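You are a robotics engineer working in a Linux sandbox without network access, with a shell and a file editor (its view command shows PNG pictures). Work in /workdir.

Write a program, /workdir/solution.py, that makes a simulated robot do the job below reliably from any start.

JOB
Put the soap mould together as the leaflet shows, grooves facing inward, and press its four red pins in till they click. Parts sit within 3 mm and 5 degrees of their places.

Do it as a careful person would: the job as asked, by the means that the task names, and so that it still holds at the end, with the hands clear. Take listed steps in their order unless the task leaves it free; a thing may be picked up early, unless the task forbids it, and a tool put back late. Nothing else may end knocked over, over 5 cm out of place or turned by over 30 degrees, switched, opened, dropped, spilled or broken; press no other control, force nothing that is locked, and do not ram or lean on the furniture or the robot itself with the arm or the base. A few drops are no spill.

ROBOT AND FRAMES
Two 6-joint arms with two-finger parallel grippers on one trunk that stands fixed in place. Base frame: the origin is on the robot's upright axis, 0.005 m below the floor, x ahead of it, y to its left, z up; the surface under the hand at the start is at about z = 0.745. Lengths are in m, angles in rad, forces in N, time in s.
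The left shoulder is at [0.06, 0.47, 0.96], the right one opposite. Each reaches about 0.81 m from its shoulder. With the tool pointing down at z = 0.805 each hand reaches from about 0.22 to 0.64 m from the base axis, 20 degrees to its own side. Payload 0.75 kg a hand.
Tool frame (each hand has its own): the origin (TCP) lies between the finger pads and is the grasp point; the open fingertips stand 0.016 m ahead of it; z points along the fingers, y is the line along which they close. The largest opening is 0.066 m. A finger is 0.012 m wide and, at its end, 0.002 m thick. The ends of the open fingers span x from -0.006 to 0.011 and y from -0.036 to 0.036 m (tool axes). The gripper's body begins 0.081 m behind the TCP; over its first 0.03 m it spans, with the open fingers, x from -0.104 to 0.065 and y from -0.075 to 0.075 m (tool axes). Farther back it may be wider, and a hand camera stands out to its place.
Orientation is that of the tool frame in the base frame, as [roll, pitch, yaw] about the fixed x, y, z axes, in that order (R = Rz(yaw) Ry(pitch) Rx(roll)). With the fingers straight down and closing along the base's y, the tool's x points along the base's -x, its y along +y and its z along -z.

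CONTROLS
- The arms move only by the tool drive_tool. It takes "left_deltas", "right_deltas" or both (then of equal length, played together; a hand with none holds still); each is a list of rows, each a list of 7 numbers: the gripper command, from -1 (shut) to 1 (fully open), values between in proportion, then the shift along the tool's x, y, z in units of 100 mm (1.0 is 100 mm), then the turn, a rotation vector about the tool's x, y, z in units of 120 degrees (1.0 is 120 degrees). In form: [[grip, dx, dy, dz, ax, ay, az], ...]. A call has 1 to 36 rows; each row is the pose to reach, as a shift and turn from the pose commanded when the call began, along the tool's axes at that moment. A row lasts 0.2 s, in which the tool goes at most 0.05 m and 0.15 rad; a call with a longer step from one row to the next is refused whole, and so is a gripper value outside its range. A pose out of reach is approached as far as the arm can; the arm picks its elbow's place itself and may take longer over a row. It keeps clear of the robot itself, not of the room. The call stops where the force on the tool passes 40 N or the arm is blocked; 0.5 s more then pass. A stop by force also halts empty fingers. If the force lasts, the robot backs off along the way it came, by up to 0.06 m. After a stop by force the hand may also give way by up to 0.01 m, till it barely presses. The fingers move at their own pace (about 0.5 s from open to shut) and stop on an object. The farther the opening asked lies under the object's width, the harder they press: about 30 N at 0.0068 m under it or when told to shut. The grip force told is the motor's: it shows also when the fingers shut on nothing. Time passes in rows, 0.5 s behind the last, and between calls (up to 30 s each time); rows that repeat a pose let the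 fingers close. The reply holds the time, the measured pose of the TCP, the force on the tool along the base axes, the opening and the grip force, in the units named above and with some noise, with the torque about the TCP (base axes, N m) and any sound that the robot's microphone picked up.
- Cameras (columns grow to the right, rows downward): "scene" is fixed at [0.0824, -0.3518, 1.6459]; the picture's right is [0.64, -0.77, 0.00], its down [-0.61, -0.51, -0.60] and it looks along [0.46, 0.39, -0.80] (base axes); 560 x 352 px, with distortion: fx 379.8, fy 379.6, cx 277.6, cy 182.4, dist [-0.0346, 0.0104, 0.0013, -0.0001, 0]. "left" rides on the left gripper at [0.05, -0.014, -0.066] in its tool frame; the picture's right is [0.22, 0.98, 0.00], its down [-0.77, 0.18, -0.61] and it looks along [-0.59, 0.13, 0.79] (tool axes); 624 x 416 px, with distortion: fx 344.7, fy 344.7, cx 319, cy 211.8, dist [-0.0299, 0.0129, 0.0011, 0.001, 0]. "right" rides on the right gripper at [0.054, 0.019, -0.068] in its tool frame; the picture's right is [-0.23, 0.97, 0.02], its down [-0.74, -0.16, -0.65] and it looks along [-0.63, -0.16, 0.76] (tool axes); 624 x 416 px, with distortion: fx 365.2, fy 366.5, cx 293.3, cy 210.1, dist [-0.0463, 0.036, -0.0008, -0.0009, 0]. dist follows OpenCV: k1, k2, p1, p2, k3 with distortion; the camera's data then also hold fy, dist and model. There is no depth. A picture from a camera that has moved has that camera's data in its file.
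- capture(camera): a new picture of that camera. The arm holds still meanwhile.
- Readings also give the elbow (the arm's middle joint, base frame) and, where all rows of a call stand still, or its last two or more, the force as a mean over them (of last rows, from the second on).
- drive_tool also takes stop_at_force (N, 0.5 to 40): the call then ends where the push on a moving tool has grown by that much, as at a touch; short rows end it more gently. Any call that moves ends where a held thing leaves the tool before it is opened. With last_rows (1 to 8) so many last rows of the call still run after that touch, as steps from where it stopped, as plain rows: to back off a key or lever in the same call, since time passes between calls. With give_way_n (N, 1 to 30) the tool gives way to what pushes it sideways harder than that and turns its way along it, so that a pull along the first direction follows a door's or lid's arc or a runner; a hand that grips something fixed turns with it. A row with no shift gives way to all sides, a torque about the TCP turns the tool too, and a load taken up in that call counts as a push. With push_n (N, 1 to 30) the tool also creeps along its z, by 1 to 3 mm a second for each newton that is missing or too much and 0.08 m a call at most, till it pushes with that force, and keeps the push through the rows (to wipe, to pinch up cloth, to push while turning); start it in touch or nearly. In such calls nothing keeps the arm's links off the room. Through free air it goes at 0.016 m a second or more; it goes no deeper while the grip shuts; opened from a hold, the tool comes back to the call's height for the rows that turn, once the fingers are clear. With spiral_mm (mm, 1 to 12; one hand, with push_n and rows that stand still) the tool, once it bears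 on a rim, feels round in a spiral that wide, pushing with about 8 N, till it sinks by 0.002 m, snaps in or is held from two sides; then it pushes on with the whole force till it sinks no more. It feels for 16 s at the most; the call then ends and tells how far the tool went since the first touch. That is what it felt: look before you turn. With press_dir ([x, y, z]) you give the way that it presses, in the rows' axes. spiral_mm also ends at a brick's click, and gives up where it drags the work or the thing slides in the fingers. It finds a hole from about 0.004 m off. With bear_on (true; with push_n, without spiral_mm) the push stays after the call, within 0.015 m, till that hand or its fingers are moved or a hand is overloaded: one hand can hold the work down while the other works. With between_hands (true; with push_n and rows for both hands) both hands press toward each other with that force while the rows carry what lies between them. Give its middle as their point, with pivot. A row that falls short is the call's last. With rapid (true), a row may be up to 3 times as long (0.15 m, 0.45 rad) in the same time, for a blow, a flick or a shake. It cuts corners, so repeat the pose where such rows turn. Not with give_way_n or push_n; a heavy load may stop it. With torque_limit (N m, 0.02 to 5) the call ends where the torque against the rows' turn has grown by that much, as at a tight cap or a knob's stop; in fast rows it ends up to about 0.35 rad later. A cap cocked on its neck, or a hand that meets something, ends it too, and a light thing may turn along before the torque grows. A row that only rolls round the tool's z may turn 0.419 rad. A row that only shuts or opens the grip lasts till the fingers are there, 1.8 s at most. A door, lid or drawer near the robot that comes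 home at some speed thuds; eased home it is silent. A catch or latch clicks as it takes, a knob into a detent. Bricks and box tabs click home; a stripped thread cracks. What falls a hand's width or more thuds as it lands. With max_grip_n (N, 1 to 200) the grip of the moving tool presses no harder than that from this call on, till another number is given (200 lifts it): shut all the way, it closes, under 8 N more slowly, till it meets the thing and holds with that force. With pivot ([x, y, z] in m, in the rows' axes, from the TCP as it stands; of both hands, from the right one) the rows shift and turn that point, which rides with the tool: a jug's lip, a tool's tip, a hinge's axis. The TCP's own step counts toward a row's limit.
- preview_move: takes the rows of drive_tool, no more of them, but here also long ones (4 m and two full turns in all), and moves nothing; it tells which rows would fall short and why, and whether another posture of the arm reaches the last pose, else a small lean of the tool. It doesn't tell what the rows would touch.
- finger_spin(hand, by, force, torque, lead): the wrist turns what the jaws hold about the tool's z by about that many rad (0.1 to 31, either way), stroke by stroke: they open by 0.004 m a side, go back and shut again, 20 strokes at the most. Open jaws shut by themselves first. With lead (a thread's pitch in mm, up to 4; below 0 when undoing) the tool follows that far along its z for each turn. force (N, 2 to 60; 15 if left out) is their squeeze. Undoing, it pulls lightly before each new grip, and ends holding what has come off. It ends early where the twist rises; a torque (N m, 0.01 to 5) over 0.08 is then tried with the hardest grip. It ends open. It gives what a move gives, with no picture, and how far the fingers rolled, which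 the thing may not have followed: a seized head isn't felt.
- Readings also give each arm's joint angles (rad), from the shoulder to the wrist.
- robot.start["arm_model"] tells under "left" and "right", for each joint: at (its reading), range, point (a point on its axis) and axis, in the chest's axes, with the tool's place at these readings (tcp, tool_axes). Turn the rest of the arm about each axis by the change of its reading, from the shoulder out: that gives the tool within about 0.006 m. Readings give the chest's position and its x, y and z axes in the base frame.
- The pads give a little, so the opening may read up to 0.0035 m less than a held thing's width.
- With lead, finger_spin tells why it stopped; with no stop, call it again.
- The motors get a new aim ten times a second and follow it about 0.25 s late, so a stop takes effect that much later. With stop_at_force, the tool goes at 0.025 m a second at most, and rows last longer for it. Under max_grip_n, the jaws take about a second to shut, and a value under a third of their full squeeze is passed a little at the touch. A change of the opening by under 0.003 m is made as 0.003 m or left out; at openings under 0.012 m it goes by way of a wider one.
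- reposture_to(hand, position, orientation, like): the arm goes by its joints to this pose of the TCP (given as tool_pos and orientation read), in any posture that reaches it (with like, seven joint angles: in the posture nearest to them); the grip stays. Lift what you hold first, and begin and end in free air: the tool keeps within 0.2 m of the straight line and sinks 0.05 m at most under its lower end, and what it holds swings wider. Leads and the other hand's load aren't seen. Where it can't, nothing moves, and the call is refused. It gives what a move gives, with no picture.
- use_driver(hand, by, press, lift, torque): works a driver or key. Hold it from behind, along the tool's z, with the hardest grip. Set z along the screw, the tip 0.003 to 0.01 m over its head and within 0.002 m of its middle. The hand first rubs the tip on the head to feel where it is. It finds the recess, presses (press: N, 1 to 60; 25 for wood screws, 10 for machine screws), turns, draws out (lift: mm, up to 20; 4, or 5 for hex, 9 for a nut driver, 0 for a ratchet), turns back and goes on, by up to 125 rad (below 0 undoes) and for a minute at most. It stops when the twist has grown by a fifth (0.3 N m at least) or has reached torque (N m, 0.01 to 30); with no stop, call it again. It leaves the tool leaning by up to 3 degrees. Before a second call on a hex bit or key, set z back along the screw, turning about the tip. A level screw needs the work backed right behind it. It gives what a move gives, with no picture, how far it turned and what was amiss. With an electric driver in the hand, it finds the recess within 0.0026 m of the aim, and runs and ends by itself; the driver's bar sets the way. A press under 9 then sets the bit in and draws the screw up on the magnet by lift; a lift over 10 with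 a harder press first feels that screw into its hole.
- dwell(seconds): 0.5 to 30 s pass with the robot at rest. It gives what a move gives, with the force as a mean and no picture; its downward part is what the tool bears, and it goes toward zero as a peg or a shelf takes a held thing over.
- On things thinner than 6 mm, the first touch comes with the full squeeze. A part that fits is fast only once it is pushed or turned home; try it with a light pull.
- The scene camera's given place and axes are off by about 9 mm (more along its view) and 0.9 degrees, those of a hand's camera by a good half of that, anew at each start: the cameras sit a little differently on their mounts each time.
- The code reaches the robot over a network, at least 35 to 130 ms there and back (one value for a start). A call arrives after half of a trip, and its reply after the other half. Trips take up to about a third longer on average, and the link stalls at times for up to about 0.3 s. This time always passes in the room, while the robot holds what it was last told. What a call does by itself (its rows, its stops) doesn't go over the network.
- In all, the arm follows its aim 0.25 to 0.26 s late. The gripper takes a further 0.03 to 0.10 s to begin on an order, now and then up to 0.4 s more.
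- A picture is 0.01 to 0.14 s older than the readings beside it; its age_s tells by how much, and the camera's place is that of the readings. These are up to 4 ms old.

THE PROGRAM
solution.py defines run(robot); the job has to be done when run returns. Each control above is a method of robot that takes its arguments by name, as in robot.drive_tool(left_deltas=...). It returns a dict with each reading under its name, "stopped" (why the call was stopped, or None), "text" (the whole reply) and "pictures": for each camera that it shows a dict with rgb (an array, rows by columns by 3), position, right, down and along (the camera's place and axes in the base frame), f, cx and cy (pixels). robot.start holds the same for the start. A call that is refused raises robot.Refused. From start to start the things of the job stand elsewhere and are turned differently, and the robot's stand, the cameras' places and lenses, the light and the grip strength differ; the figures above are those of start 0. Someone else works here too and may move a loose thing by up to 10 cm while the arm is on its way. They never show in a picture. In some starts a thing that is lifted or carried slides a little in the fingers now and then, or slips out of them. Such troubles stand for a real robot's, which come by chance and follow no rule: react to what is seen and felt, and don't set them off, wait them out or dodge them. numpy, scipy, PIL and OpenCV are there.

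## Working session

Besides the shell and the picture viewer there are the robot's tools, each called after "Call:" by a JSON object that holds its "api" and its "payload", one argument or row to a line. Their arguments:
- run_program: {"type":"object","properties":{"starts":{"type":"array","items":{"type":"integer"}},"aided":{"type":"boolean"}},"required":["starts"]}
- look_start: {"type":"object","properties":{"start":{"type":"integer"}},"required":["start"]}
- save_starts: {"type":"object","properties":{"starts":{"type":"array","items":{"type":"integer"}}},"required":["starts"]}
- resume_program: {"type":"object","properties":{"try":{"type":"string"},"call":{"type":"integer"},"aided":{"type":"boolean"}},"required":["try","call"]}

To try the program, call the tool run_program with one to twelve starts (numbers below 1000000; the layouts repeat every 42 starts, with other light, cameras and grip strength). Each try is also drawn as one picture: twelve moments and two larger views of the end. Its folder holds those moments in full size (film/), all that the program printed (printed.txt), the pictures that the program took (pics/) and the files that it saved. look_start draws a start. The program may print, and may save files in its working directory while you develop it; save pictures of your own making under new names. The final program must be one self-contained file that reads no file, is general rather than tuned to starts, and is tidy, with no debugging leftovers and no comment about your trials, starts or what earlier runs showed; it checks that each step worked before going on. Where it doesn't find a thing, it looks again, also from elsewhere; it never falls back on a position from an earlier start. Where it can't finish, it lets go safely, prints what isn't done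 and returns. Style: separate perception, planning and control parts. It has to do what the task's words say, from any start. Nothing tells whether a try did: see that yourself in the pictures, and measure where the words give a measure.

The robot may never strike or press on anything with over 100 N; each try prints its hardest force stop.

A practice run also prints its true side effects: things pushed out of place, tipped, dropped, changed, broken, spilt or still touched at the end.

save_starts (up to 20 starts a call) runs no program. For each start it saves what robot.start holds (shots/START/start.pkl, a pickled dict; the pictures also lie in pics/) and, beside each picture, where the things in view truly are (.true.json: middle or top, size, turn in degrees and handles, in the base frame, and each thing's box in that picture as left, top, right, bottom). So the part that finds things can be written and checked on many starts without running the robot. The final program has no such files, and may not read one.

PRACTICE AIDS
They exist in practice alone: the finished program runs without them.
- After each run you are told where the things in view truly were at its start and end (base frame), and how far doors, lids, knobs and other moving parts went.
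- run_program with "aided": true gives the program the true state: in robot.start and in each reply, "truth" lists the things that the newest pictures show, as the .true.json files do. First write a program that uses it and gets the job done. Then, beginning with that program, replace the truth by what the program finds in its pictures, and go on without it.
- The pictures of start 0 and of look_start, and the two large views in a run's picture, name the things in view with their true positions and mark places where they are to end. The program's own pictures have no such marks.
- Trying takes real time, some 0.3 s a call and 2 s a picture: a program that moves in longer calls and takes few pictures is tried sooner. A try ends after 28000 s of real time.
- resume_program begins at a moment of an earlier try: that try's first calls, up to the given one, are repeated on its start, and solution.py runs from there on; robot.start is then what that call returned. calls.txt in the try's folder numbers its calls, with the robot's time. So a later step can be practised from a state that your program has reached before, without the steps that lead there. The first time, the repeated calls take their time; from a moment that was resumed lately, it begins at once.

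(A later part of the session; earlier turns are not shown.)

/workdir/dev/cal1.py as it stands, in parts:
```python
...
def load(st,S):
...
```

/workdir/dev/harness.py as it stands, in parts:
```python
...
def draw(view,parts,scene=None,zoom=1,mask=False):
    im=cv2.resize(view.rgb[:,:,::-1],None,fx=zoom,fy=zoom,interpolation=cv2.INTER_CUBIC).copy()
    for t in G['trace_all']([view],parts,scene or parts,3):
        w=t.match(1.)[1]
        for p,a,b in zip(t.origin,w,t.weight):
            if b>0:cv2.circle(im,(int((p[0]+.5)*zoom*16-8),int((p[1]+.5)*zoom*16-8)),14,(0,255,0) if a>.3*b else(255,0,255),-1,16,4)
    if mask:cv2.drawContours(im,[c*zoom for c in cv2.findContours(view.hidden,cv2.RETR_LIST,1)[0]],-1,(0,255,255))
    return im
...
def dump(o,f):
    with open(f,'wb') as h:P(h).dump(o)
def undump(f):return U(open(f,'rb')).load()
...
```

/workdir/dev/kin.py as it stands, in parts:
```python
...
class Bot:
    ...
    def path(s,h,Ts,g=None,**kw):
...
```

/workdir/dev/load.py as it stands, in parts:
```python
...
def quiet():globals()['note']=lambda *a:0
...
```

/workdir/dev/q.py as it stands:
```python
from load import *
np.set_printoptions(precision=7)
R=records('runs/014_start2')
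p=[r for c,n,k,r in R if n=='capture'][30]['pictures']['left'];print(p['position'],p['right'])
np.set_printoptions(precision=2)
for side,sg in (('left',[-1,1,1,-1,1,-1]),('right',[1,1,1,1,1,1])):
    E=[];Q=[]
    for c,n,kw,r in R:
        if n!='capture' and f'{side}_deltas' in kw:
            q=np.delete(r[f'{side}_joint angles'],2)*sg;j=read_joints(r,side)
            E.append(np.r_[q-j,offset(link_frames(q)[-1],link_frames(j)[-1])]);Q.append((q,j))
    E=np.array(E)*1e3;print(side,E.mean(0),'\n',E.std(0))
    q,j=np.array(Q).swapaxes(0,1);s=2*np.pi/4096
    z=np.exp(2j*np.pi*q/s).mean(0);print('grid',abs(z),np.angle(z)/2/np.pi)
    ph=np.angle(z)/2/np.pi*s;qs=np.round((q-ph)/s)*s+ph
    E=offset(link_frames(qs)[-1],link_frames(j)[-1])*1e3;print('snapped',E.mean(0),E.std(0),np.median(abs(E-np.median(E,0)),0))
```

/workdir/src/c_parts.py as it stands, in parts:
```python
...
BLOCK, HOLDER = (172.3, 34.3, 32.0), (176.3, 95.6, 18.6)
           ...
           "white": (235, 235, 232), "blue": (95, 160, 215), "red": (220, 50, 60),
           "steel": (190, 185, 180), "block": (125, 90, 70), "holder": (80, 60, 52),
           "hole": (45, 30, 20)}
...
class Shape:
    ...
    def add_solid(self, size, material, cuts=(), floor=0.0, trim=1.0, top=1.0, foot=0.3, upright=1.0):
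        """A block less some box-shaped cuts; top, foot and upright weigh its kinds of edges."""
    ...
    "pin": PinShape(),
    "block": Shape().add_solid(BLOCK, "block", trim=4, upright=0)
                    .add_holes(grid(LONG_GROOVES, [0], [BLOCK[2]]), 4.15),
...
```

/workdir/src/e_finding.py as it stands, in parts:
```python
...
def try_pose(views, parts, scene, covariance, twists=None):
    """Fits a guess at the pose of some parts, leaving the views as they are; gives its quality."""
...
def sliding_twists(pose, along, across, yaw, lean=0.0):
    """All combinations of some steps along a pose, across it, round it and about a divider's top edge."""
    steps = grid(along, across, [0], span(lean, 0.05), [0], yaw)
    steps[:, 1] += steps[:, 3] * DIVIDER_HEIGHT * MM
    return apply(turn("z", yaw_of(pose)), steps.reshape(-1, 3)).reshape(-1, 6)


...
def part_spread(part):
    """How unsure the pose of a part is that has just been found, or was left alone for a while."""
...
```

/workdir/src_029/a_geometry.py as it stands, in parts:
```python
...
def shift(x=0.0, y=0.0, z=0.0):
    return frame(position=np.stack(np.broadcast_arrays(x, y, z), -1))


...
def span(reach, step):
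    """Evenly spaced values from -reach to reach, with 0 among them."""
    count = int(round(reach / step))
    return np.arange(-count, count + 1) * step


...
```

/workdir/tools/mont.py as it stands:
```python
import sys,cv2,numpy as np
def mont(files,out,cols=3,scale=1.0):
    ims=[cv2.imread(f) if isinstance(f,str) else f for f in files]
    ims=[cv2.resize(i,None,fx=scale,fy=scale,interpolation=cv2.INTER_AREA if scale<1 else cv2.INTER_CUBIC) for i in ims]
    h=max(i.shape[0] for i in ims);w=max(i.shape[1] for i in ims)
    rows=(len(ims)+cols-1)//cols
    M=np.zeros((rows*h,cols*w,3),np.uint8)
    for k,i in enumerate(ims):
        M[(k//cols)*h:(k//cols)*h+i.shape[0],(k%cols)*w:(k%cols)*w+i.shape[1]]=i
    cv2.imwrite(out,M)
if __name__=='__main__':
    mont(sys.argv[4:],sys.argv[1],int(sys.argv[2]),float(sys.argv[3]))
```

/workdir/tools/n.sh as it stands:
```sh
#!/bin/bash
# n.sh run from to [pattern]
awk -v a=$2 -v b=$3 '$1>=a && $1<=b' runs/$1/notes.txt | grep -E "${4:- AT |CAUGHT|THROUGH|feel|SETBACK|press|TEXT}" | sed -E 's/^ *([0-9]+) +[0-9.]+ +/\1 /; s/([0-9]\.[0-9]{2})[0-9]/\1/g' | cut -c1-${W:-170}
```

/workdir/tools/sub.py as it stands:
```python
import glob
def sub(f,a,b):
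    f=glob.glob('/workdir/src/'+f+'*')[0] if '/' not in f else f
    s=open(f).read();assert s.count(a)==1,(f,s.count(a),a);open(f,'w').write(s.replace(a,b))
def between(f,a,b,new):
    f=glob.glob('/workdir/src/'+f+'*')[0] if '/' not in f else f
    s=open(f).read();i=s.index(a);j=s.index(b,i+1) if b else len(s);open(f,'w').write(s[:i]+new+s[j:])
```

Call:
{"api": "run_program", "payload": {
  "starts": [99,101,86,90,92,94,96,100,102,103,127,131],
  "aided": true
}}

```text
start 99: the program ran to its end; ended at 2661 s after 1647 calls; force stops 0; side effects: none; picture: runs/034_start99/film.png
truly, at the start (base frame, m): long mould wall middle [0.442, 0.136, 0.757], turned -12.0 degrees; short mould wall middle [0.439, 0.254, 0.757], turned -179.0 degrees; long mould wall middle [0.659, 0.182, 0.757], turned -14.0 degrees; short mould wall middle [0.612, 0.276, 0.757], turned -10.0 degrees; long divider middle [0.379, -0.3, 0.763], turned -162.0 degrees; long divider middle [0.388, -0.326, 0.763], turned -162.0 degrees; short divider middle [0.396, -0.353, 0.763], turned -162.0 degrees; short divider middle [0.405, -0.38, 0.763], turned -162.0 degrees; short divider middle [0.414, -0.407, 0.763], turned 18.0 degrees; short divider middle [0.423, -0.434, 0.763], turned -162.0 degrees; locking pin middle [0.255, 0.066, 0.744], turned 127.0 degrees; locking pin middle [0.428, 0.201, 0.744], turned -128.0 degrees; locking pin middle [0.225, -0.271, 0.744], turned -158.0 degrees; locking pin middle [0.298, 0.119, 0.744], turned -81.0 degrees; divider holder middle [0.401, -0.367, 0.746], turned -72.0 degrees; pin block middle [0.27, -0.011, 0.754], turned -104.0 degrees
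truly, at the end (base frame, m): long mould wall middle [0.51, -0.069, 0.774], turned 76.0 degrees; short mould wall middle [0.458, 0.059, 0.774], turned 166.0 degrees; long mould wall middle [0.352, -0.03, 0.774], turned -104.0 degrees; short mould wall middle [0.404, -0.159, 0.774], turned -14.0 degrees; long divider middle [0.456, -0.056, 0.777], turned -104.0 degrees; long divider middle [0.407, -0.044, 0.777], turned -104.0 degrees; short divider middle [0.436, -0.03, 0.777], turned -14.0 degrees; short divider middle [0.416, -0.112, 0.777], turned 166.0 degrees; short divider middle [0.446, 0.012, 0.777], turned 166.0 degrees; short divider middle [0.426, -0.071, 0.777], turned 166.0 degrees; locking pin middle [0.482, -0.178, 0.779], turned -40.0 degrees; locking pin middle [0.325, -0.139, 0.779], turned -63.0 degrees; locking pin middle [0.536, 0.039, 0.779], turned 94.0 degrees; divider holder middle [0.401, -0.365, 0.746], turned -72.0 degrees
Setback: the short wall slipped out of the left hand.
Setback: the block is not where it was.
Setback: the block has been moved.
Setback: the block is not where it was.
Setback: the block is not where it was.
Setback: the long divider slipped out of the right hand.
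Setback: the right hand met something.
Setback: the right hand met something.
Setback: the right hand missed the long divider.
The mould is put together and its pins are pressed home.

start 101: the program ran to its end; ended at 1675 s after 1174 calls; force stops 0; side effects: none; picture: runs/034_start101/film.png
truly, at the start (base frame, m): long mould wall middle [0.439, 0.421, 0.752], turned -2.0 degrees; short mould wall middle [0.393, 0.224, 0.752], turned 13.0 degrees; long mould wall middle [0.385, 0.283, 0.752], turned 10.0 degrees; short mould wall middle [0.367, 0.339, 0.752], turned 5.0 degrees; long divider middle [0.511, -0.203, 0.758], turned -146.0 degrees; long divider middle [0.514, -0.235, 0.758], turned 33.0 degrees; short divider middle [0.543, -0.25, 0.758], turned -146.0 degrees; short divider middle [0.559, -0.273, 0.758], turned -146.0 degrees; short divider middle [0.575, -0.297, 0.758], turned -146.0 degrees; short divider middle [0.591, -0.32, 0.758], turned -146.0 degrees; locking pin middle [0.271, 0.146, 0.738], turned 106.0 degrees; locking pin middle [0.333, -0.189, 0.738], turned -176.0 degrees; locking pin middle [0.294, -0.116, 0.738], turned 168.0 degrees; locking pin middle [0.476, 0.191, 0.738], turned -84.0 degrees; pin block middle [0.302, 0.0, 0.747], turned -78.0 degrees; mould base middle [0.458, 0.015, 0.742], turned -80.0 degrees
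truly, at the end (base frame, m): long mould wall middle [0.379, 0.002, 0.769], turned -80.0 degrees; short mould wall middle [0.44, 0.126, 0.769], turned -170.0 degrees; long mould wall middle [0.54, 0.029, 0.769], turned 100.0 degrees; short mould wall middle [0.479, -0.096, 0.769], turned 10.0 degrees; long divider middle [0.485, 0.02, 0.771], turned -80.0 degrees; long divider middle [0.435, 0.011, 0.771], turned 100.0 degrees; short divider middle [0.471, -0.047, 0.771], turned -170.0 degrees; short divider middle [0.449, 0.078, 0.771], turned 10.0 degrees; short divider middle [0.456, 0.036, 0.771], turned -170.0 degrees; short divider middle [0.464, -0.005, 0.771], turned -170.0 degrees; locking pin middle [0.52, 0.14, 0.773], turned 97.0 degrees; locking pin middle [0.398, -0.11, 0.773], turned -114.0 degrees; locking pin middle [0.559, -0.082, 0.773], turned 174.0 degrees; locking pin middle [0.359, 0.112, 0.773], turned 66.0 degrees; divider holder middle [0.551, -0.262, 0.74], turned -56.0 degrees
Setback: the long wall slipped out of the left hand.
Setback: the short wall slipped out of the left hand.
Setback: the pin slipped out of the right hand.
Setback: the long divider does not sit in its place.
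Setback: the short divider slipped out of the right hand.
The mould is put together and its pins are pressed home.

start 86: the program ran to its end; ended at 2416 s after 1422 calls; force stops 0; side effects: none; picture: runs/034_start86/film.png
truly, at the start (base frame, m): long mould wall middle [0.409, 0.272, 0.768], turned 8.0 degrees; short mould wall middle [0.324, 0.483, 0.768], turned -148.0 degrees; long mould wall middle [0.416, 0.333, 0.768], turned -1.0 degrees; short mould wall middle [0.246, 0.247, 0.768], turned -80.0 degrees; long divider middle [0.591, -0.102, 0.775], turned 1.0 degrees; long divider middle [0.591, -0.131, 0.775], turned -179.0 degrees; short divider middle [0.592, -0.161, 0.775], turned -179.0 degrees; short divider middle [0.593, -0.19, 0.775], turned -179.0 degrees; short divider middle [0.593, -0.219, 0.775], turned -180.0 degrees; short divider middle [0.594, -0.249, 0.775], turned -179.0 degrees; locking pin middle [0.376, -0.151, 0.754], turned -87.0 degrees; locking pin middle [0.245, 0.094, 0.754], turned -140.0 degrees; locking pin middle [0.412, -0.169, 0.754], turned 76.0 degrees; locking pin middle [0.383, 0.238, 0.754], turned 74.0 degrees; pin block middle [0.299, 0.044, 0.764], turned -76.0 degrees; mould base middle [0.459, 0.083, 0.758], turned -76.0 degrees
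truly, at the end (base frame, m): long mould wall middle [0.542, 0.103, 0.786], turned 104.0 degrees; short mould wall middle [0.432, 0.196, 0.786], turned -166.0 degrees; long mould wall middle [0.378, 0.063, 0.786], turned -76.0 degrees; short mould wall middle [0.488, -0.03, 0.786], turned 14.0 degrees; long divider middle [0.485, 0.089, 0.789], turned 104.0 degrees; long divider middle [0.435, 0.077, 0.789], turned -76.0 degrees; short divider middle [0.445, 0.147, 0.789], turned 14.0 degrees; short divider middle [0.455, 0.104, 0.789], turned 13.0 degrees; short divider middle [0.465, 0.062, 0.789], turned -166.0 degrees; short divider middle [0.475, 0.019, 0.789], turned -166.0 degrees; locking pin middle [0.569, -0.01, 0.791], turned -133.0 degrees; locking pin middle [0.513, 0.216, 0.791], turned 63.0 degrees; locking pin middle [0.405, -0.05, 0.791], turned -87.0 degrees; locking pin middle [0.35, 0.176, 0.791], turned 69.0 degrees
Setback: the short wall slipped out of the left hand.
Setback: the long divider slipped out of the right hand.
Setback: the long divider slipped out of the right hand.
Setback: the right hand missed the long divider.
Setback: the right hand missed the long divider.
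Setback: there is no way to put in a long divider.
Setback: there is no way to put in a long divider.
The mould is put together and its pins are pressed home.

start 90: the program ran to its end; ended at 1283 s after 759 calls; force stops 0; side effects: none; picture: runs/034_start90/film.png
truly, at the start (base frame, m): long mould wall middle [0.437, 0.296, 0.753], turned -8.0 degrees; short mould wall middle [0.481, 0.389, 0.753], turned -149.0 degrees; long mould wall middle [0.434, 0.238, 0.753], turned -14.0 degrees; short mould wall middle [0.48, 0.113, 0.753], turned -7.0 degrees; long divider middle [0.393, -0.284, 0.76], turned 136.0 degrees; long divider middle [0.373, -0.305, 0.76], turned 136.0 degrees; short divider middle [0.354, -0.325, 0.76], turned 136.0 degrees; short divider middle [0.334, -0.345, 0.76], turned 136.0 degrees; short divider middle [0.315, -0.366, 0.76], turned 136.0 degrees; short divider middle [0.295, -0.386, 0.76], turned 136.0 degrees; locking pin middle [0.257, 0.098, 0.74], turned -102.0 degrees; locking pin middle [0.199, -0.245, 0.74], turned -156.0 degrees; locking pin middle [0.29, 0.183, 0.74], turned -171.0 degrees; locking pin middle [0.209, -0.009, 0.74], turned -171.0 degrees; mould base middle [0.41, -0.059, 0.743], turned -101.0 degrees; pin block middle [0.248, -0.027, 0.75], turned -101.0 degrees
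truly, at the end (base frame, m): long mould wall middle [0.49, -0.074, 0.77], turned 79.0 degrees; short mould wall middle [0.431, 0.052, 0.77], turned 169.0 degrees; long mould wall middle [0.33, -0.042, 0.77], turned -101.0 degrees; short mould wall middle [0.389, -0.169, 0.77], turned -11.0 degrees; long divider middle [0.393, -0.284, 0.76], turned 136.0 degrees; long divider middle [0.373, -0.305, 0.76], turned 136.0 degrees; short divider middle [0.354, -0.325, 0.76], turned 136.0 degrees; short divider middle [0.334, -0.345, 0.76], turned 136.0 degrees; short divider middle [0.315, -0.366, 0.76], turned 136.0 degrees; short divider middle [0.295, -0.386, 0.76], turned 136.0 degrees; locking pin middle [0.257, 0.098, 0.74], turned -102.0 degrees; locking pin middle [0.199, -0.245, 0.74], turned -156.0 degrees; locking pin middle [0.29, 0.183, 0.74], turned -171.0 degrees; locking pin middle [0.209, -0.009, 0.74], turned -171.0 degrees; divider holder middle [0.344, -0.335, 0.742], turned -134.0 degrees
Setback: the short wall slipped out of the left hand.
Setback: the block is not where it was.
Setback: the block is not where it was.
Setback: the block is not where it was.
Setback: the block has been moved.
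Setback: the block is not where it was.
Setback: the block is not where it was.
Not done: 4 of the pins are not in place.
Not done: 2 of the long dividers are not in place.
Not done: 4 of the short dividers are not in place.

start 92: the program ran to its end; ended at 2360 s after 1466 calls; force stops 0; side effects: none; picture: runs/034_start92/film.png
truly, at the start (base frame, m): long mould wall middle [0.451, 0.496, 0.757], turned 178.0 degrees; short mould wall middle [0.45, 0.304, 0.757], turned 14.0 degrees; long mould wall middle [0.4, 0.351, 0.757], turned 13.0 degrees; short mould wall middle [0.514, 0.438, 0.757], turned 12.0 degrees; long divider middle [0.565, -0.198, 0.763], turned 147.0 degrees; long divider middle [0.55, -0.221, 0.763], turned 147.0 degrees; short divider middle [0.535, -0.245, 0.763], turned 147.0 degrees; short divider middle [0.52, -0.268, 0.763], turned 147.0 degrees; short divider middle [0.504, -0.291, 0.763], turned 147.0 degrees; short divider middle [0.489, -0.315, 0.763], turned 147.0 degrees; locking pin middle [0.427, -0.09, 0.744], turned -118.0 degrees; locking pin middle [0.351, -0.245, 0.744], turned 68.0 degrees; locking pin middle [0.364, -0.185, 0.744], turned -67.0 degrees; locking pin middle [0.284, 0.213, 0.744], turned 170.0 degrees; mould base middle [0.461, 0.075, 0.748], turned -89.0 degrees; pin block middle [0.29, 0.064, 0.753], turned -87.0 degrees
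truly, at the end (base frame, m): long mould wall middle [0.381, 0.073, 0.774], turned -89.0 degrees; short mould wall middle [0.463, -0.037, 0.774], turned 1.0 degrees; long mould wall middle [0.542, 0.075, 0.774], turned 91.0 degrees; short mould wall middle [0.46, 0.185, 0.774], turned -179.0 degrees; long divider middle [0.438, 0.074, 0.777], turned -89.0 degrees; long divider middle [0.487, 0.074, 0.777], turned -89.0 degrees; short divider middle [0.462, 0.095, 0.777], turned 1.0 degrees; short divider middle [0.462, 0.137, 0.777], turned 1.0 degrees; short divider middle [0.463, 0.053, 0.777], turned 1.0 degrees; short divider middle [0.463, 0.011, 0.777], turned -179.0 degrees; locking pin middle [0.54, 0.187, 0.778], turned 116.0 degrees; locking pin middle [0.383, -0.037, 0.778], turned -169.0 degrees; locking pin middle [0.543, -0.035, 0.778], turned -116.0 degrees; locking pin middle [0.379, 0.184, 0.778], turned 59.0 degrees; divider holder middle [0.527, -0.257, 0.746], turned -124.0 degrees; pin block middle [0.29, 0.064, 0.753], turned -87.0 degrees
Setback: the short wall slipped out of the left hand.
Setback: the pin slipped out of the left hand.
Setback: the long divider slipped out of the right hand.
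Setback: there is no way to put in a long divider.
Setback: there is no way to put in a long divider.
Setback: there is no way to put in a long divider.
Setback: there is no way to put in a long divider.
Setback: there is no way to put in a long divider.
The mould is put together and its pins are pressed home.

start 94: the program ran to its end; ended at 1055 s after 839 calls; force stops 0; side effects: none; picture: runs/034_start94/film.png
truly, at the start (base frame, m): long mould wall middle [0.419, 0.32, 0.771], turned 5.0 degrees; short mould wall middle [0.35, 0.467, 0.771], turned -177.0 degrees; long mould wall middle [0.365, 0.582, 0.771], turned 0.0 degrees; short mould wall middle [0.456, 0.412, 0.771], turned 36.0 degrees; long divider middle [0.474, -0.068, 0.778], turned -165.0 degrees; long divider middle [0.482, -0.096, 0.778], turned -165.0 degrees; short divider middle [0.489, -0.124, 0.778], turned -165.0 degrees; short divider middle [0.496, -0.152, 0.778], turned -165.0 degrees; short divider middle [0.504, -0.18, 0.778], turned -165.0 degrees; short divider middle [0.511, -0.208, 0.778], turned 15.0 degrees; locking pin middle [0.238, 0.296, 0.757], turned 56.0 degrees; locking pin middle [0.284, 0.202, 0.757], turned 142.0 degrees; locking pin middle [0.284, 0.26, 0.757], turned 68.0 degrees; locking pin middle [0.269, 0.362, 0.757], turned 167.0 degrees; pin block middle [0.287, 0.1, 0.766], turned -80.0 degrees; mould base middle [0.449, 0.129, 0.761], turned -80.0 degrees
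truly, at the end (base frame, m): long mould wall middle [0.533, 0.134, 0.789], turned 100.0 degrees; short mould wall middle [0.466, 0.006, 0.81], turned 10.0 degrees; long mould wall middle [0.369, 0.107, 0.789], turned -80.0 degrees; short mould wall middle [0.559, 0.542, 0.771], turned -30.0 degrees; long divider middle [0.474, -0.068, 0.778], turned -165.0 degrees; long divider middle [0.482, -0.096, 0.778], turned -165.0 degrees; short divider middle [0.489, -0.124, 0.778], turned -165.0 degrees; short divider middle [0.496, -0.152, 0.778], turned -165.0 degrees; short divider middle [0.504, -0.18, 0.778], turned -165.0 degrees; short divider middle [0.511, -0.208, 0.778], turned 15.0 degrees; locking pin middle [0.238, 0.296, 0.757], turned 56.0 degrees; locking pin middle [0.284, 0.202, 0.757], turned 142.0 degrees; locking pin middle [0.284, 0.26, 0.757], turned 68.0 degrees; locking pin middle [0.269, 0.362, 0.757], turned 167.0 degrees; pin block middle [0.287, 0.1, 0.766], turned -80.0 degrees; mould base middle [0.449, 0.129, 0.761], turned -80.0 degrees
Setback: the long wall slipped out of the left hand.
Setback: the short wall slipped out of the left hand.
Setback: the short wall does not go in.
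Setback: the short wall does not go in.
Setback: the short wall does not go in.
Setback: the short wall does not go in.
Setback: the short wall does not sit in its place.
Not done: 2 of the long walls are not in place.
Not done: 2 of the short walls are not in place.
Not done: 4 of the pins are not in place.
Not done: 2 of the long dividers are not in place.
Not done: 4 of the short dividers are not in place.

start 96: the program ran to its end; ended at 1548 s after 874 calls; force stops 1, the hardest at 40 N; side effects: none; picture: runs/034_start96/film.png
truly, at the start (base frame, m): long mould wall middle [0.5, 0.268, 0.76], turned -6.0 degrees; short mould wall middle [0.569, 0.393, 0.76], turned 166.0 degrees; long mould wall middle [0.501, 0.207, 0.76], turned -1.0 degrees; short mould wall middle [0.58, 0.308, 0.76], turned -12.0 degrees; long divider middle [0.372, -0.251, 0.766], turned 176.0 degrees; long divider middle [0.37, -0.279, 0.766], turned 176.0 degrees; short divider middle [0.368, -0.307, 0.766], turned 176.0 degrees; short divider middle [0.366, -0.335, 0.766], turned 176.0 degrees; short divider middle [0.364, -0.363, 0.766], turned 176.0 degrees; short divider middle [0.362, -0.391, 0.766], turned 176.0 degrees; locking pin middle [0.209, -0.046, 0.747], turned -24.0 degrees; locking pin middle [0.456, 0.16, 0.747], turned 140.0 degrees; locking pin middle [0.252, -0.126, 0.746], turned -113.0 degrees; locking pin middle [0.237, -0.192, 0.747], turned -42.0 degrees; pin block middle [0.269, 0.026, 0.755], turned -95.0 degrees; divider holder middle [0.367, -0.321, 0.749], turned -94.0 degrees
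truly, at the end (base frame, m): long mould wall middle [0.506, -0.042, 0.777], turned 77.0 degrees; short mould wall middle [0.453, 0.084, 0.777], turned 167.0 degrees; long mould wall middle [0.35, -0.006, 0.777], turned -103.0 degrees; short mould wall middle [0.403, -0.132, 0.777], turned -13.0 degrees; long divider middle [0.372, -0.251, 0.766], turned 176.0 degrees; long divider middle [0.37, -0.279, 0.766], turned 176.0 degrees; short divider middle [0.368, -0.307, 0.766], turned 176.0 degrees; short divider middle [0.366, -0.335, 0.766], turned 176.0 degrees; short divider middle [0.364, -0.363, 0.766], turned 176.0 degrees; short divider middle [0.362, -0.391, 0.766], turned 176.0 degrees; locking pin middle [0.209, -0.046, 0.747], turned -25.0 degrees; locking pin middle [0.531, 0.066, 0.781], turned 150.0 degrees; locking pin middle [0.481, -0.15, 0.781], turned -100.0 degrees; divider holder middle [0.367, -0.321, 0.749], turned -94.0 degrees
Setback: the long wall slipped out of the left hand.
Setback: there is no way to put in a pin.
Setback: there is no way to put in a pin.
Setback: there is no way to put in a pin.
Setback: there is no way to put in a pin.
Setback: there is no way to put in a pin.
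Setback: there is no way to put in a pin.
Not done: 1 of the pins are not in place.
Not done: 2 of the long dividers are not in place.
Not done: 4 of the short dividers are not in place.

start 100: the program ran to its end; ended at 1909 s after 1370 calls; force stops 0; side effects: none; picture: runs/034_start100/film.png
truly, at the start (base frame, m): long mould wall middle [0.544, 0.25, 0.768], turned 11.0 degrees; short mould wall middle [0.411, 0.481, 0.768], turned 15.0 degrees; long mould wall middle [0.396, 0.273, 0.768], turned -164.0 degrees; short mould wall middle [0.487, 0.352, 0.768], turned 1.0 degrees; long divider middle [0.55, -0.201, 0.774], turned -170.0 degrees; long divider middle [0.568, -0.227, 0.774], turned -171.0 degrees; short divider middle [0.559, -0.257, 0.774], turned -170.0 degrees; short divider middle [0.564, -0.285, 0.774], turned -170.0 degrees; short divider middle [0.569, -0.314, 0.774], turned -170.0 degrees; short divider middle [0.573, -0.342, 0.774], turned -170.0 degrees; locking pin middle [0.362, -0.036, 0.773], turned 145.0 degrees; locking pin middle [0.337, 0.161, 0.754], turned -83.0 degrees; locking pin middle [0.319, 0.099, 0.754], turned 126.0 degrees; locking pin middle [0.353, -0.147, 0.754], turned -46.0 degrees; pin block middle [0.329, -0.03, 0.763], turned -78.0 degrees; divider holder middle [0.561, -0.271, 0.756], turned -80.0 degrees
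truly, at the end (base frame, m): long mould wall middle [0.421, 0.014, 0.785], turned -81.0 degrees; short mould wall middle [0.52, -0.086, 0.785], turned 9.0 degrees; long mould wall middle [0.583, 0.039, 0.785], turned 99.0 degrees; short mould wall middle [0.484, 0.138, 0.785], turned -171.0 degrees; long divider middle [0.528, 0.03, 0.787], turned -81.0 degrees; long divider middle [0.478, 0.023, 0.787], turned -81.0 degrees; short divider middle [0.5, 0.048, 0.787], turned 9.0 degrees; short divider middle [0.493, 0.09, 0.787], turned 9.0 degrees; short divider middle [0.506, 0.006, 0.787], turned -171.0 degrees; short divider middle [0.513, -0.037, 0.787], turned -171.0 degrees; locking pin middle [0.601, -0.073, 0.789], turned -17.0 degrees; locking pin middle [0.403, 0.125, 0.789], turned 49.0 degrees; locking pin middle [0.565, 0.151, 0.789], turned -47.0 degrees; locking pin middle [0.439, -0.099, 0.789], turned -107.0 degrees; divider holder middle [0.562, -0.274, 0.756], turned -80.0 degrees
Setback: the short wall slipped out of the left hand.
Setback: the pin does not sit in its place.
Setback: the pin does not go in.
Setback: the long divider slipped out of the right hand.
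The mould is put together and its pins are pressed home.

start 102: the program ran to its end; ended at 1832 s after 1233 calls; force stops 0; side effects: none; picture: runs/034_start102/film.png
truly, at the start (base frame, m): long mould wall middle [0.476, 0.254, 0.76], turned 7.0 degrees; short mould wall middle [0.386, 0.383, 0.76], turned -167.0 degrees; long mould wall middle [0.506, 0.44, 0.76], turned -29.0 degrees; short mould wall middle [0.496, 0.298, 0.76], turned -178.0 degrees; long divider middle [0.602, -0.193, 0.766], turned 141.0 degrees; long divider middle [0.584, -0.216, 0.766], turned 141.0 degrees; short divider middle [0.565, -0.239, 0.766], turned 141.0 degrees; short divider middle [0.547, -0.262, 0.766], turned 141.0 degrees; short divider middle [0.529, -0.285, 0.766], turned 141.0 degrees; short divider middle [0.51, -0.308, 0.766], turned 141.0 degrees; locking pin middle [0.355, -0.096, 0.746], turned -54.0 degrees; locking pin middle [0.407, -0.202, 0.746], turned -142.0 degrees; locking pin middle [0.348, -0.143, 0.746], turned -102.0 degrees; locking pin middle [0.316, -0.008, 0.746], turned 142.0 degrees; pin block middle [0.354, 0.039, 0.756], turned -83.0 degrees; mould base middle [0.524, 0.062, 0.75], turned -81.0 degrees
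truly, at the end (base frame, m): long mould wall middle [0.441, 0.048, 0.778], turned -81.0 degrees; short mould wall middle [0.506, 0.177, 0.778], turned -171.0 degrees; long mould wall middle [0.607, 0.075, 0.778], turned 99.0 degrees; short mould wall middle [0.543, -0.054, 0.778], turned 9.0 degrees; long divider middle [0.5, 0.057, 0.78], turned -81.0 degrees; long divider middle [0.59, -0.215, 0.766], turned 138.0 degrees; short divider middle [0.535, -0.003, 0.78], turned -171.0 degrees; short divider middle [0.529, 0.04, 0.78], turned 9.0 degrees; short divider middle [0.522, 0.083, 0.78], turned 9.0 degrees; short divider middle [0.515, 0.127, 0.78], turned 9.0 degrees; locking pin middle [0.589, 0.19, 0.782], turned 90.0 degrees; locking pin middle [0.625, -0.04, 0.782], turned -111.0 degrees; locking pin middle [0.423, 0.164, 0.782], turned -131.0 degrees; locking pin middle [0.459, -0.066, 0.782], turned -46.0 degrees; divider holder middle [0.559, -0.249, 0.748], turned -132.0 degrees
Setback: the long wall does not sit in its place.
Setback: the short wall slipped out of the left hand.
Setback: the long divider slipped out of the right hand.
Setback: the right hand missed the long divider.
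The mould is put together and its pins are pressed home.

start 103: the program ran to its end; ended at 1764 s after 1252 calls; force stops 0; side effects: none; picture: runs/034_start103/film.png
truly, at the start (base frame, m): long mould wall middle [0.454, 0.204, 0.757], turned -4.0 degrees; short mould wall middle [0.47, 0.245, 0.757], turned 175.0 degrees; long mould wall middle [0.509, 0.3, 0.757], turned -179.0 degrees; short mould wall middle [0.537, 0.39, 0.757], turned -163.0 degrees; long divider middle [0.494, -0.235, 0.763], turned -168.0 degrees; long divider middle [0.499, -0.263, 0.763], turned -168.0 degrees; short divider middle [0.505, -0.291, 0.763], turned -168.0 degrees; short divider middle [0.511, -0.319, 0.763], turned -168.0 degrees; short divider middle [0.517, -0.346, 0.763], turned -168.0 degrees; short divider middle [0.523, -0.374, 0.763], turned 12.0 degrees; locking pin middle [0.259, 0.193, 0.743], turned 169.0 degrees; locking pin middle [0.339, 0.36, 0.743], turned 51.0 degrees; locking pin middle [0.325, 0.162, 0.743], turned 103.0 degrees; locking pin middle [0.332, -0.317, 0.743], turned 167.0 degrees; pin block middle [0.288, -0.034, 0.752], turned -90.0 degrees; mould base middle [0.479, -0.011, 0.747], turned -84.0 degrees
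truly, at the end (base frame, m): long mould wall middle [0.398, -0.019, 0.774], turned -84.0 degrees; short mould wall middle [0.468, 0.102, 0.774], turned -174.0 degrees; long mould wall middle [0.561, -0.002, 0.774], turned 96.0 degrees; short mould wall middle [0.491, -0.123, 0.774], turned 6.0 degrees; long divider middle [0.505, -0.008, 0.776], turned -84.0 degrees; long divider middle [0.455, -0.013, 0.776], turned -84.0 degrees; short divider middle [0.486, -0.074, 0.776], turned 6.0 degrees; short divider middle [0.474, 0.053, 0.776], turned -174.0 degrees; short divider middle [0.478, 0.011, 0.776], turned 6.0 degrees; short divider middle [0.482, -0.032, 0.776], turned -174.0 degrees; locking pin middle [0.409, -0.131, 0.778], turned 153.0 degrees; locking pin middle [0.387, 0.094, 0.778], turned 63.0 degrees; locking pin middle [0.549, 0.11, 0.779], turned 107.0 degrees; locking pin middle [0.571, -0.115, 0.778], turned 159.0 degrees; divider holder middle [0.508, -0.305, 0.745], turned -78.0 degrees
Setback: the long wall slipped out of the left hand.
Setback: the long divider slipped out of the right hand.
Setback: there is no way to put in a long divider.
The mould is put together and its pins are pressed home.

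start 127: the program ran to its end; ended at 1530 s after 823 calls; force stops 0; side effects: none; picture: runs/034_start127/film.png
truly, at the start (base frame, m): long mould wall middle [0.505, 0.208, 0.758], turned -15.0 degrees; short mould wall middle [0.614, 0.272, 0.758], turned -8.0 degrees; long mould wall middle [0.537, 0.251, 0.758], turned -9.0 degrees; short mould wall middle [0.688, 0.397, 0.758], turned 97.0 degrees; long divider middle [0.504, -0.226, 0.764], turned -157.0 degrees; long divider middle [0.515, -0.252, 0.764], turned -157.0 degrees; short divider middle [0.526, -0.278, 0.764], turned -157.0 degrees; short divider middle [0.537, -0.304, 0.764], turned -157.0 degrees; short divider middle [0.549, -0.33, 0.764], turned -157.0 degrees; short divider middle [0.56, -0.356, 0.764], turned -157.0 degrees; locking pin middle [0.534, 0.355, 0.745], turned -13.0 degrees; locking pin middle [0.359, -0.139, 0.745], turned -168.0 degrees; locking pin middle [0.365, 0.128, 0.745], turned -149.0 degrees; locking pin middle [0.383, -0.221, 0.745], turned 139.0 degrees; divider holder middle [0.532, -0.291, 0.747], turned -67.0 degrees; pin block middle [0.368, 0.006, 0.753], turned -106.0 degrees
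truly, at the end (base frame, m): long mould wall middle [0.604, -0.018, 0.775], turned 83.0 degrees; short mould wall middle [0.536, 0.102, 0.775], turned 174.0 degrees; long mould wall middle [0.443, -0.001, 0.775], turned -97.0 degrees; short mould wall middle [0.726, 0.399, 0.745], turned 90.0 degrees; long divider middle [0.504, -0.226, 0.764], turned -157.0 degrees; long divider middle [0.515, -0.252, 0.764], turned -157.0 degrees; short divider middle [0.526, -0.278, 0.764], turned -157.0 degrees; short divider middle [0.537, -0.304, 0.764], turned -157.0 degrees; short divider middle [0.549, -0.33, 0.764], turned -157.0 degrees; short divider middle [0.56, -0.356, 0.764], turned -157.0 degrees; locking pin middle [0.534, 0.358, 0.745], turned 57.0 degrees; locking pin middle [0.436, -0.109, 0.809], turned -86.0 degrees; locking pin middle [0.365, 0.128, 0.745], turned -149.0 degrees; locking pin middle [0.383, -0.221, 0.745], turned 139.0 degrees; divider holder middle [0.532, -0.291, 0.747], turned -67.0 degrees
Setback: the long wall does not sit in its place.
Setback: the long wall does not sit in its place.
Setback: the short wall slipped out of the left hand.
Setback: the short wall is stuck.
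Setback: the pin does not sit in its place.
Setback: the short wall is stuck.
Setback: there is no way to put in a short wall.
Setback: there is no way to put in a short wall.
Setback: there is no way to put in a short wall.
Setback: there is no way to put in a short wall.
Not done: 1 of the short walls are not in place.
Not done: 4 of the pins are not in place.
Not done: 2 of the long dividers are not in place.
Not done: 4 of the short dividers are not in place.

start 131: the program ran to its end; ended at 2058 s after 1194 calls; force stops 0; side effects: none; picture: runs/034_start131/film.png
truly, at the start (base frame, m): long mould wall middle [0.555, 0.402, 0.763], turned 161.0 degrees; short mould wall middle [0.631, 0.137, 0.763], turned 156.0 degrees; long mould wall middle [0.581, 0.212, 0.763], turned -3.0 degrees; short mould wall middle [0.64, 0.28, 0.763], turned 152.0 degrees; long divider middle [0.523, -0.255, 0.77], turned -45.0 degrees; long divider middle [0.502, -0.276, 0.77], turned 135.0 degrees; short divider middle [0.482, -0.297, 0.77], turned 135.0 degrees; short divider middle [0.461, -0.317, 0.77], turned 135.0 degrees; short divider middle [0.44, -0.338, 0.77], turned 135.0 degrees; short divider middle [0.419, -0.359, 0.77], turned -44.0 degrees; locking pin middle [0.301, -0.061, 0.749], turned 127.0 degrees; locking pin middle [0.399, 0.199, 0.749], turned -110.0 degrees; locking pin middle [0.303, -0.163, 0.75], turned 118.0 degrees; locking pin middle [0.309, -0.275, 0.75], turned -138.0 degrees; pin block middle [0.336, -0.039, 0.759], turned -100.0 degrees; divider holder middle [0.471, -0.307, 0.752], turned -135.0 degrees
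truly, at the end (base frame, m): long mould wall middle [0.587, -0.042, 0.781], turned 76.0 degrees; short mould wall middle [0.476, -0.134, 0.781], turned -14.0 degrees; long mould wall middle [0.424, 0.0, 0.781], turned -104.0 degrees; short mould wall middle [0.534, 0.092, 0.781], turned 166.0 degrees; long divider middle [0.524, -0.255, 0.77], turned -43.0 degrees; long divider middle [0.504, -0.276, 0.77], turned 137.0 degrees; short divider middle [0.484, -0.298, 0.77], turned 137.0 degrees; short divider middle [0.464, -0.319, 0.77], turned 137.0 degrees; short divider middle [0.443, -0.34, 0.77], turned 137.0 degrees; short divider middle [0.423, -0.362, 0.77], turned -43.0 degrees; locking pin middle [0.558, -0.155, 0.786], turned 167.0 degrees; locking pin middle [0.395, -0.114, 0.786], turned 121.0 degrees; locking pin middle [0.452, 0.113, 0.786], turned -178.0 degrees; locking pin middle [0.146, -0.101, 0.053], turned -158.0 degrees; divider holder middle [0.474, -0.309, 0.752], turned -133.0 degrees
Setback: the long wall slipped out of the left hand.
Setback: the long wall slipped out of the left hand.
Setback: the short wall slipped out of the left hand.
Setback: the pin slipped out of the right hand.
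Setback: the right hand met something.
Setback: there is no way to put in a pin.
Setback: there is no way to put in a pin.
Setback: there is no way to put in a pin.
Setback: there is no way to put in a pin.
Setback: there is no way to put in a pin.
Setback: there is no way to put in a pin.
Not done: 1 of the pins are not in place.
Not done: 2 of the long dividers are not in place.
Not done: 4 of the short dividers are not in place.
```

```bash
cd /workdir && export OPENBLAS_NUM_THREADS=1; W=200 tools/n.sh 034_start90 0 2000 'guesses block|follow block|SETBACK|ROUTE pin|slide ' | tail -40; python - <<'EOF'
exec(open('/workdir/dev/load.py').read())
ims=[]
for d in ('runs/034_start90','runs/034_start99'):
    fs=[f for f in sorted(glob.glob(d+'/k_*_part.pkl'))]
    n=0
    for f in fs:
        views,part,parts=undump(f)
        if part.kind=='block' and n<2:
            print(f);n+=1
            ims.append(draw(views[-1],[part],parts,1,True))
mont(ims,'tmp/a.png',2,1)
EOF
```

```text
122 slide [27.8 20.0 20.6 52.0 20.7 24.6 24.8] 0.04
133 slide [21.7 11.4 15.2 57.3 16.6 14.2 28.8] 0.12
174 slide [40.4 38.2 37.5 69.1 38.6 33.9 32.1] 0.04
176 slide [43.3 37.6 38.5 70.9 39.9 35.7 33.6] 0.07
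184 slide [29.6 12.2 21.6 58.1 12.8 11.3 25.7] 0.06
216 slide [23.6 30.2 32.8 74.6 33.0 31.2 25.6] 0.04
218 slide [32.5 34.8 39.3 77.0 39.0 38.0 30.4] 0.06
226 slide [17.6 14.2 17.2 63.1 34.5 13.7 13.9] 0.02
285 slide [36.2 34.8 36.7 75.8 41.1 40.1 38.4] 0.00
287 slide [28.1 32.3 36.3 71.1 36.7 36.6 35.9] 0.05
295 SETBACK the short wall slipped out of the left hand
325 guesses block [37.6 33.9 32.5 30.5 27.5 26.3 25.9 25.7 23.2 21.4 20.1 16.0]
355 guesses block [41.3 37.1 36.0 34.7 34.7 32.5 24.8 24.7 24.3 22.3 19.4 18.8]
357 slide [24.5 30.2 39.4 68.2 37.9 34.0 35.9] 0.03
359 slide [25.6 29.3 36.3 67.2 35.4 31.4 29.6] 0.07
369 slide [20.3 24.8 31.2 67.3 30.9 29.2 23.5] 0.02
382 slide [20.2 15.2 16.6 53.0 20.7 9.7 6.9] 0.29
475 follow block 1 0.18 [-0.4 0.1 0.0 0.1 -0.0 -3.7]
475 SETBACK the block is not where it was
505 guesses block [41.5 35.9 35.4 35.0 28.8 26.9 23.6 22.7 17.7 15.1 14.2 14.0]
535 guesses block [42.9 35.4 35.2 35.1 26.8 26.2 22.2 21.8 16.1 15.4 12.7 12.7]
537 follow block 1 0.20 [0.3 0.2 0.1 -0.2 -0.3 2.0]
537 SETBACK the block is not where it was
567 guesses block [36.1 35.1 34.2 33.8 32.7 32.7 32.0 29.0 28.1 28.1 20.5 19.4]
597 guesses block [39.7 35.2 32.6 30.7 29.2 28.1 28.1 24.5 24.0 23.4 22.4 18.4]
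599 follow block 1 0.19 [2.7 -0.5 0.0 0.0 -0.0 29.5]
599 SETBACK the block is not where it was
629 guesses block [35.4 33.2 29.6 28.2 28.0 27.8 27.0 20.8 19.5 19.0 18.0 15.6]
659 guesses block [39.0 33.6 31.6 29.2 22.4 22.0 12.2 9.4 8.8 6.8 6.7 6.5]
661 follow block 1 0.31 [0.3 0.3 0.1 -0.1 -0.3 -0.4]
661 slide [17.4 19.7 26.0 31.1 26.5 24.3 20.8] 1.01
663 follow block 1 0.29 [-0.4 -0.1 0.2 0.3 0.0 -2.0]
663 SETBACK the block has been moved
693 guesses block [34.8 30.4 29.4 27.7 27.0 24.7 23.3 22.9 21.2 16.8 15.8 15.6]
723 guesses block [37.4 31.6 30.8 29.8 25.4 23.2 18.7 15.6 14.3 13.7 12.5 12.2]
725 follow block 1 0.14 [-0.2 0.0 0.0 -0.1 -0.0 3.0]
725 SETBACK the block is not where it was
755 guesses block [46.7 39.8 38.4 33.5 30.2 25.6 23.7 23.5 22.0 16.9 16.0 13.5]
757 follow block 1 0.18 [0.1 -0.1 0.1 0.0 -0.1 -0.4]
757 SETBACK the block is not where it was
runs/034_start90/k_0475_part.pkl
runs/034_start90/k_0537_part.pkl
runs/034_start99/k_0518_part.pkl
runs/034_start99/k_0576_part.pkl
```

View /workdir/tmp/a.png

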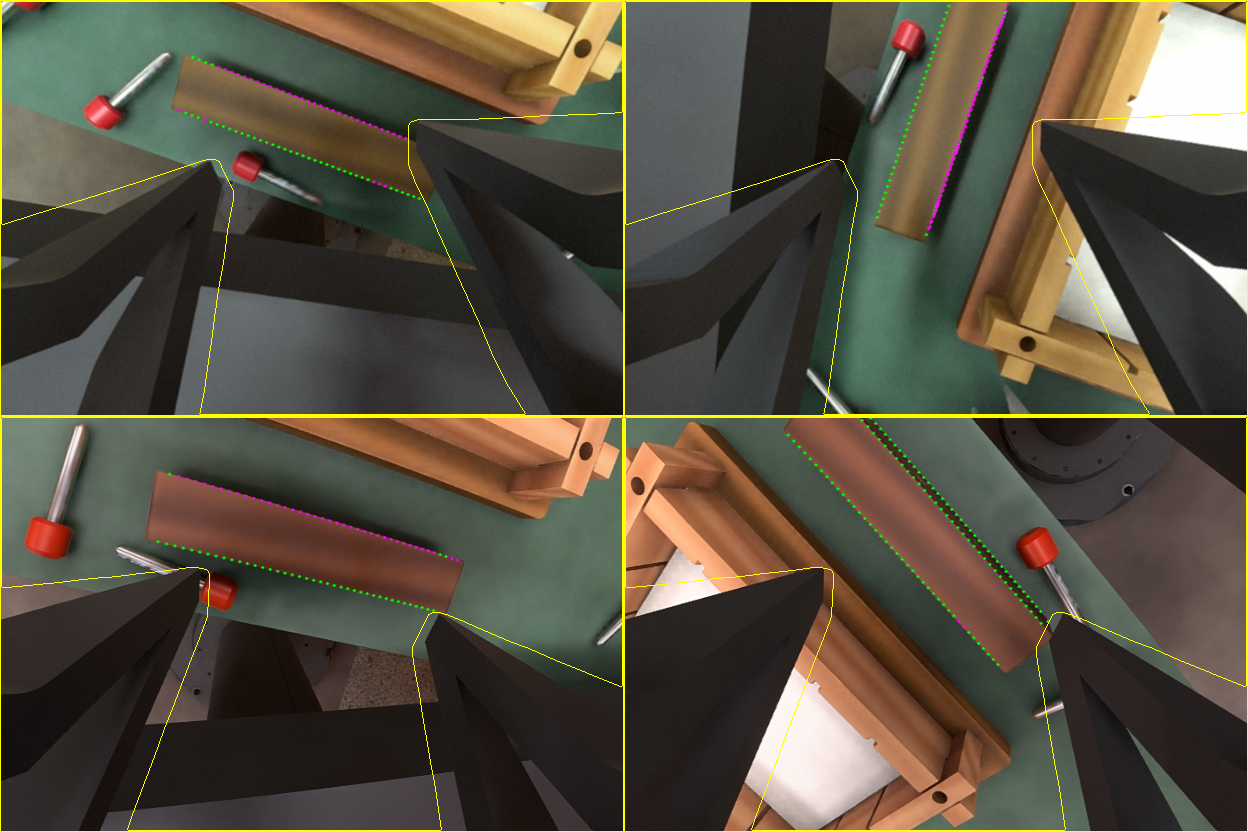

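```bash
cd /workdir && export OPENBLAS_NUM_THREADS=1 && cat > dev/t_block.py <<'EOF'
exec(open('/workdir/dev/load.py').read())
quiet()
import json
if not os.path.exists('tmp/blocks.json'):
    L=[]
    for f in sorted(glob.glob('runs/03*/notes.txt')):
        lines=open(f).read().split('\n')
        for a,b in zip(lines,lines[1:]):
            if 'follow block' in a and ' slide ' in b:
                k=os.path.dirname(f)+'/k_%04d_part.pkl'%int(a.split()[0])
                if os.path.exists(k):L.append(k)
            if 'SETBACK the block' in a:L.append(os.path.dirname(f)+'/k_%04d_part.pkl'%int(a.split()[0]))
    json.dump(sorted(set(L)),open('tmp/blocks.json','w'))
for f in json.load(open('tmp/blocks.json')):
    if not os.path.exists(f):continue
    views,part,parts=undump(f);pose=part.pose;qs=[]
    for s in (0,-.015,.015):
        part.pose=pose@shift(s);qs.append(try_pose(views,[part],parts,part_spread(part),sliding_twists(pose,span(.006,.002),span(.003,.001),[0])))
    print(f[5:-9],len(views),round(pose[2,2]),np.array(qs))
EOF
python dev/t_block.py > tmp/b0.txt; cat > tmp/e.py <<'EOF'
exec(open('tools/sub.py').read())
sub('c_','"block": (125, 90, 70)','"block": (165, 120, 90)')
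sub('c_','add_solid(BLOCK, "block", trim=4, upright=0)','add_solid(BLOCK, "block", trim=4, foot=0.6, upright=0.8)')
EOF
python tmp/e.py; python dev/t_block.py > tmp/b1.txt; paste tmp/b0.txt <(cut -d' ' -f4- tmp/b1.txt); cat tmp/q.py; W=200 tools/n.sh 034_start96 0 2000 'costs|ROUTE|SETBACK|follow block' | tail -32
```

```text
033_start88/k_0347 1 1 [0.73 0.33 0.39]	[0.75 0.36 0.42]
033_start88/k_0349 2 1 [0.71 0.28 0.32]	[0.75 0.33 0.37]
033_start89/k_0458 1 1 [0.67 0.27 0.29]	[0.64 0.26 0.27]
033_start89/k_0461 2 1 [0.69 0.25 0.26]	[0.71 0.27 0.28]
033_start91/k_0434 1 1 [0.59 0.16 0.16]	[0.59 0.17 0.16]
033_start91/k_0437 2 1 [0.67 0.23 0.24]	[0.66 0.22 0.23]
034_start131/k_0553 1 1 [0.57 0.12 0.11]	[0.65 0.18 0.18]
034_start131/k_0555 2 1 [0.66 0.18 0.2 ]	[0.71 0.24 0.23]
034_start90/k_0475 1 0 [0.18 0.15 0.17]	[0.39 0.32 0.32]
034_start90/k_0537 1 0 [0.2  0.2  0.17]	[0.32 0.29 0.26]
034_start90/k_0599 1 0 [0.12 0.11 0.2 ]	[0.34 0.25 0.24]
034_start90/k_0661 1 0 [0.31 0.3  0.32]	[0.4  0.36 0.37]
034_start90/k_0663 2 0 [0.3  0.28 0.3 ]	[0.4  0.35 0.36]
034_start90/k_0725 1 0 [0.14 0.14 0.07]	[0.27 0.22 0.18]
034_start90/k_0757 1 0 [0.19 0.16 0.17]	[0.35 0.27 0.27]
034_start99/k_0518 1 0 [0.19 0.18 0.17]	[0.35 0.25 0.26]
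034_start99/k_0576 1 0 [0.61 0.58 0.58]	[0.74 0.67 0.69]
034_start99/k_0578 2 0 [0.4  0.38 0.39]	[0.54 0.49 0.51]
034_start99/k_0636 1 0 [0.15 0.15 0.13]	[0.28 0.22 0.23]
034_start99/k_0668 1 0 [0.11 0.1  0.11]	[0.23 0.16 0.17]
034_start99/k_0700 1 0 [0.44 0.46 0.46]	[0.51 0.5  0.49]
034_start99/k_0702 2 0 [0.42 0.43 0.42]	[0.51 0.48 0.48]
import sys;sys.path.insert(0,'dev')
from load import *
job=undump(sys.argv[1]);bench=job.bench;bench.setbacks=0;bench.homes={}
part=[p for p in bench.loose if p.kind=='pin'][0]
arm,b,g,m=plan_slide(bench);b.pose=m@b.pose
rows=[]
for arm in bench.arms:
    g=grasps_of(part);g=g[arm.clears(part,g.poses)]
    for lean in range(-30,41,5):
        V=turn('z',np.arctan2(part.pose[2,1],part.pose[2,0])+lean*DEG)
        tools=part.pose@V@g.poses
        ok=(np.abs(tools[:,2,1])<.7)&(tools[:,2,2]<-.5)&np.isfinite(reach_costs(arm,tools,.1))
        for k in np.nonzero(ok)[0]:
            t=tools[k];op=g.widths[k]+.007;C,R=arm.balls(arm.solve(t),op)
            pl=box_distance(C,*PLATFORM)-R
            th=np.min([p.distance(C[12:])-R[12:] for p in bench.resting if p is not part])
            fp=apply(t,finger_points(op,np.linspace(.016,-.073,20)).reshape(-1,3))
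            fr=min(p.distance(np.vstack([fp+[0,0,z] for z in(0,.01,.02,.03)])).min() for p in bench.resting if p is not part)
            rows.append((min(pl.min(),th,fr),arm.side,lean,harness.gdesc(part,g[k]),'plat fing',round(pl[:12].min()*1e3),'body',round(pl[12:].min()*1e3),pl[12:].argmin()+12,'things',round(th*1e3),'fingers',round(fr*1e3,1),'tip',round((lowest_tip(t,op)-bench.table)*1e3,1),'reach',reach_costs(arm,t,.1).round(1)))
    T=pick_costs(bench,arm,part,g);print(T.min(1).round(1),[harness.gdesc(part,g[k]) for k in T.argmin(1)[np.isfinite(T.min(1))]])
for r in sorted(rows,key=lambda r:-r[0])[:24:2]:print(*r[1:])
379 costs [4.8 9.9 4.7 4.9 999.0 999.0 999.0 999.0 6.0 6.3 5.9 6.2 5.8 5.5 5.5 5.5]
379 ROUTE 4.8 pin put down L [480.2 351.4 760.1]
389 costs [999.0 999.0 999.0 999.0 6.0 6.3 5.9 6.2 5.8 5.5 5.5 5.5 0.3 5.4 0.3 0.4]
389 ROUTE 0.3 pin pick L h55 a40u at [493.1 329.3]
399 costs [0.3 9.9 0.2 0.3 999.0 999.0 999.0 999.0 6.0 6.3 5.9 6.2 5.8 5.5 5.5 5.5]
399 ROUTE 0.3 pin fit L 0
461 costs [999.0 999.0 999.0 6.3 5.9 6.2 5.5 5.5 5.5]
461 ROUTE 5.5 pin pick R h61 a115d at [249.5 -126.3]
471 costs [4.8 4.8 4.8 999.0 999.0 999.0 6.3 5.9 6.2]
471 ROUTE 4.8 pin put down R [510.5 -473.0 758.2]
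482 costs [999.0 999.0 999.0 7.6 5.9 6.2 0.4 0.4 0.4]
482 ROUTE 0.4 pin pick R h56 a48u at [510.0 -453.8]
491 costs [0.3 0.4 0.3 999.0 999.0 999.0 6.3 5.9 6.2]
491 ROUTE 0.3 pin fit R 1
594 costs [999.0 999.0 5.9 6.2]
594 ROUTE 5.9 pin pick R h22 a100u at [234.0 -192.6]
602 costs [4.4 4.7 999.0 999.0]
602 ROUTE 4.4 pin hand over R h54 a0d
615 costs [0.0 10.0 999.0 999.0]
615 ROUTE 0.0 pin fit L 2
666 costs [999.0]
666 SETBACK there is no way to put in a pin
696 costs [999.0]
696 SETBACK there is no way to put in a pin
726 costs [999.0]
726 SETBACK there is no way to put in a pin
756 costs [999.0]
756 SETBACK there is no way to put in a pin
814 costs [999.0]
814 SETBACK there is no way to put in a pin
872 costs [999.0]
872 SETBACK there is no way to put in a pin
```

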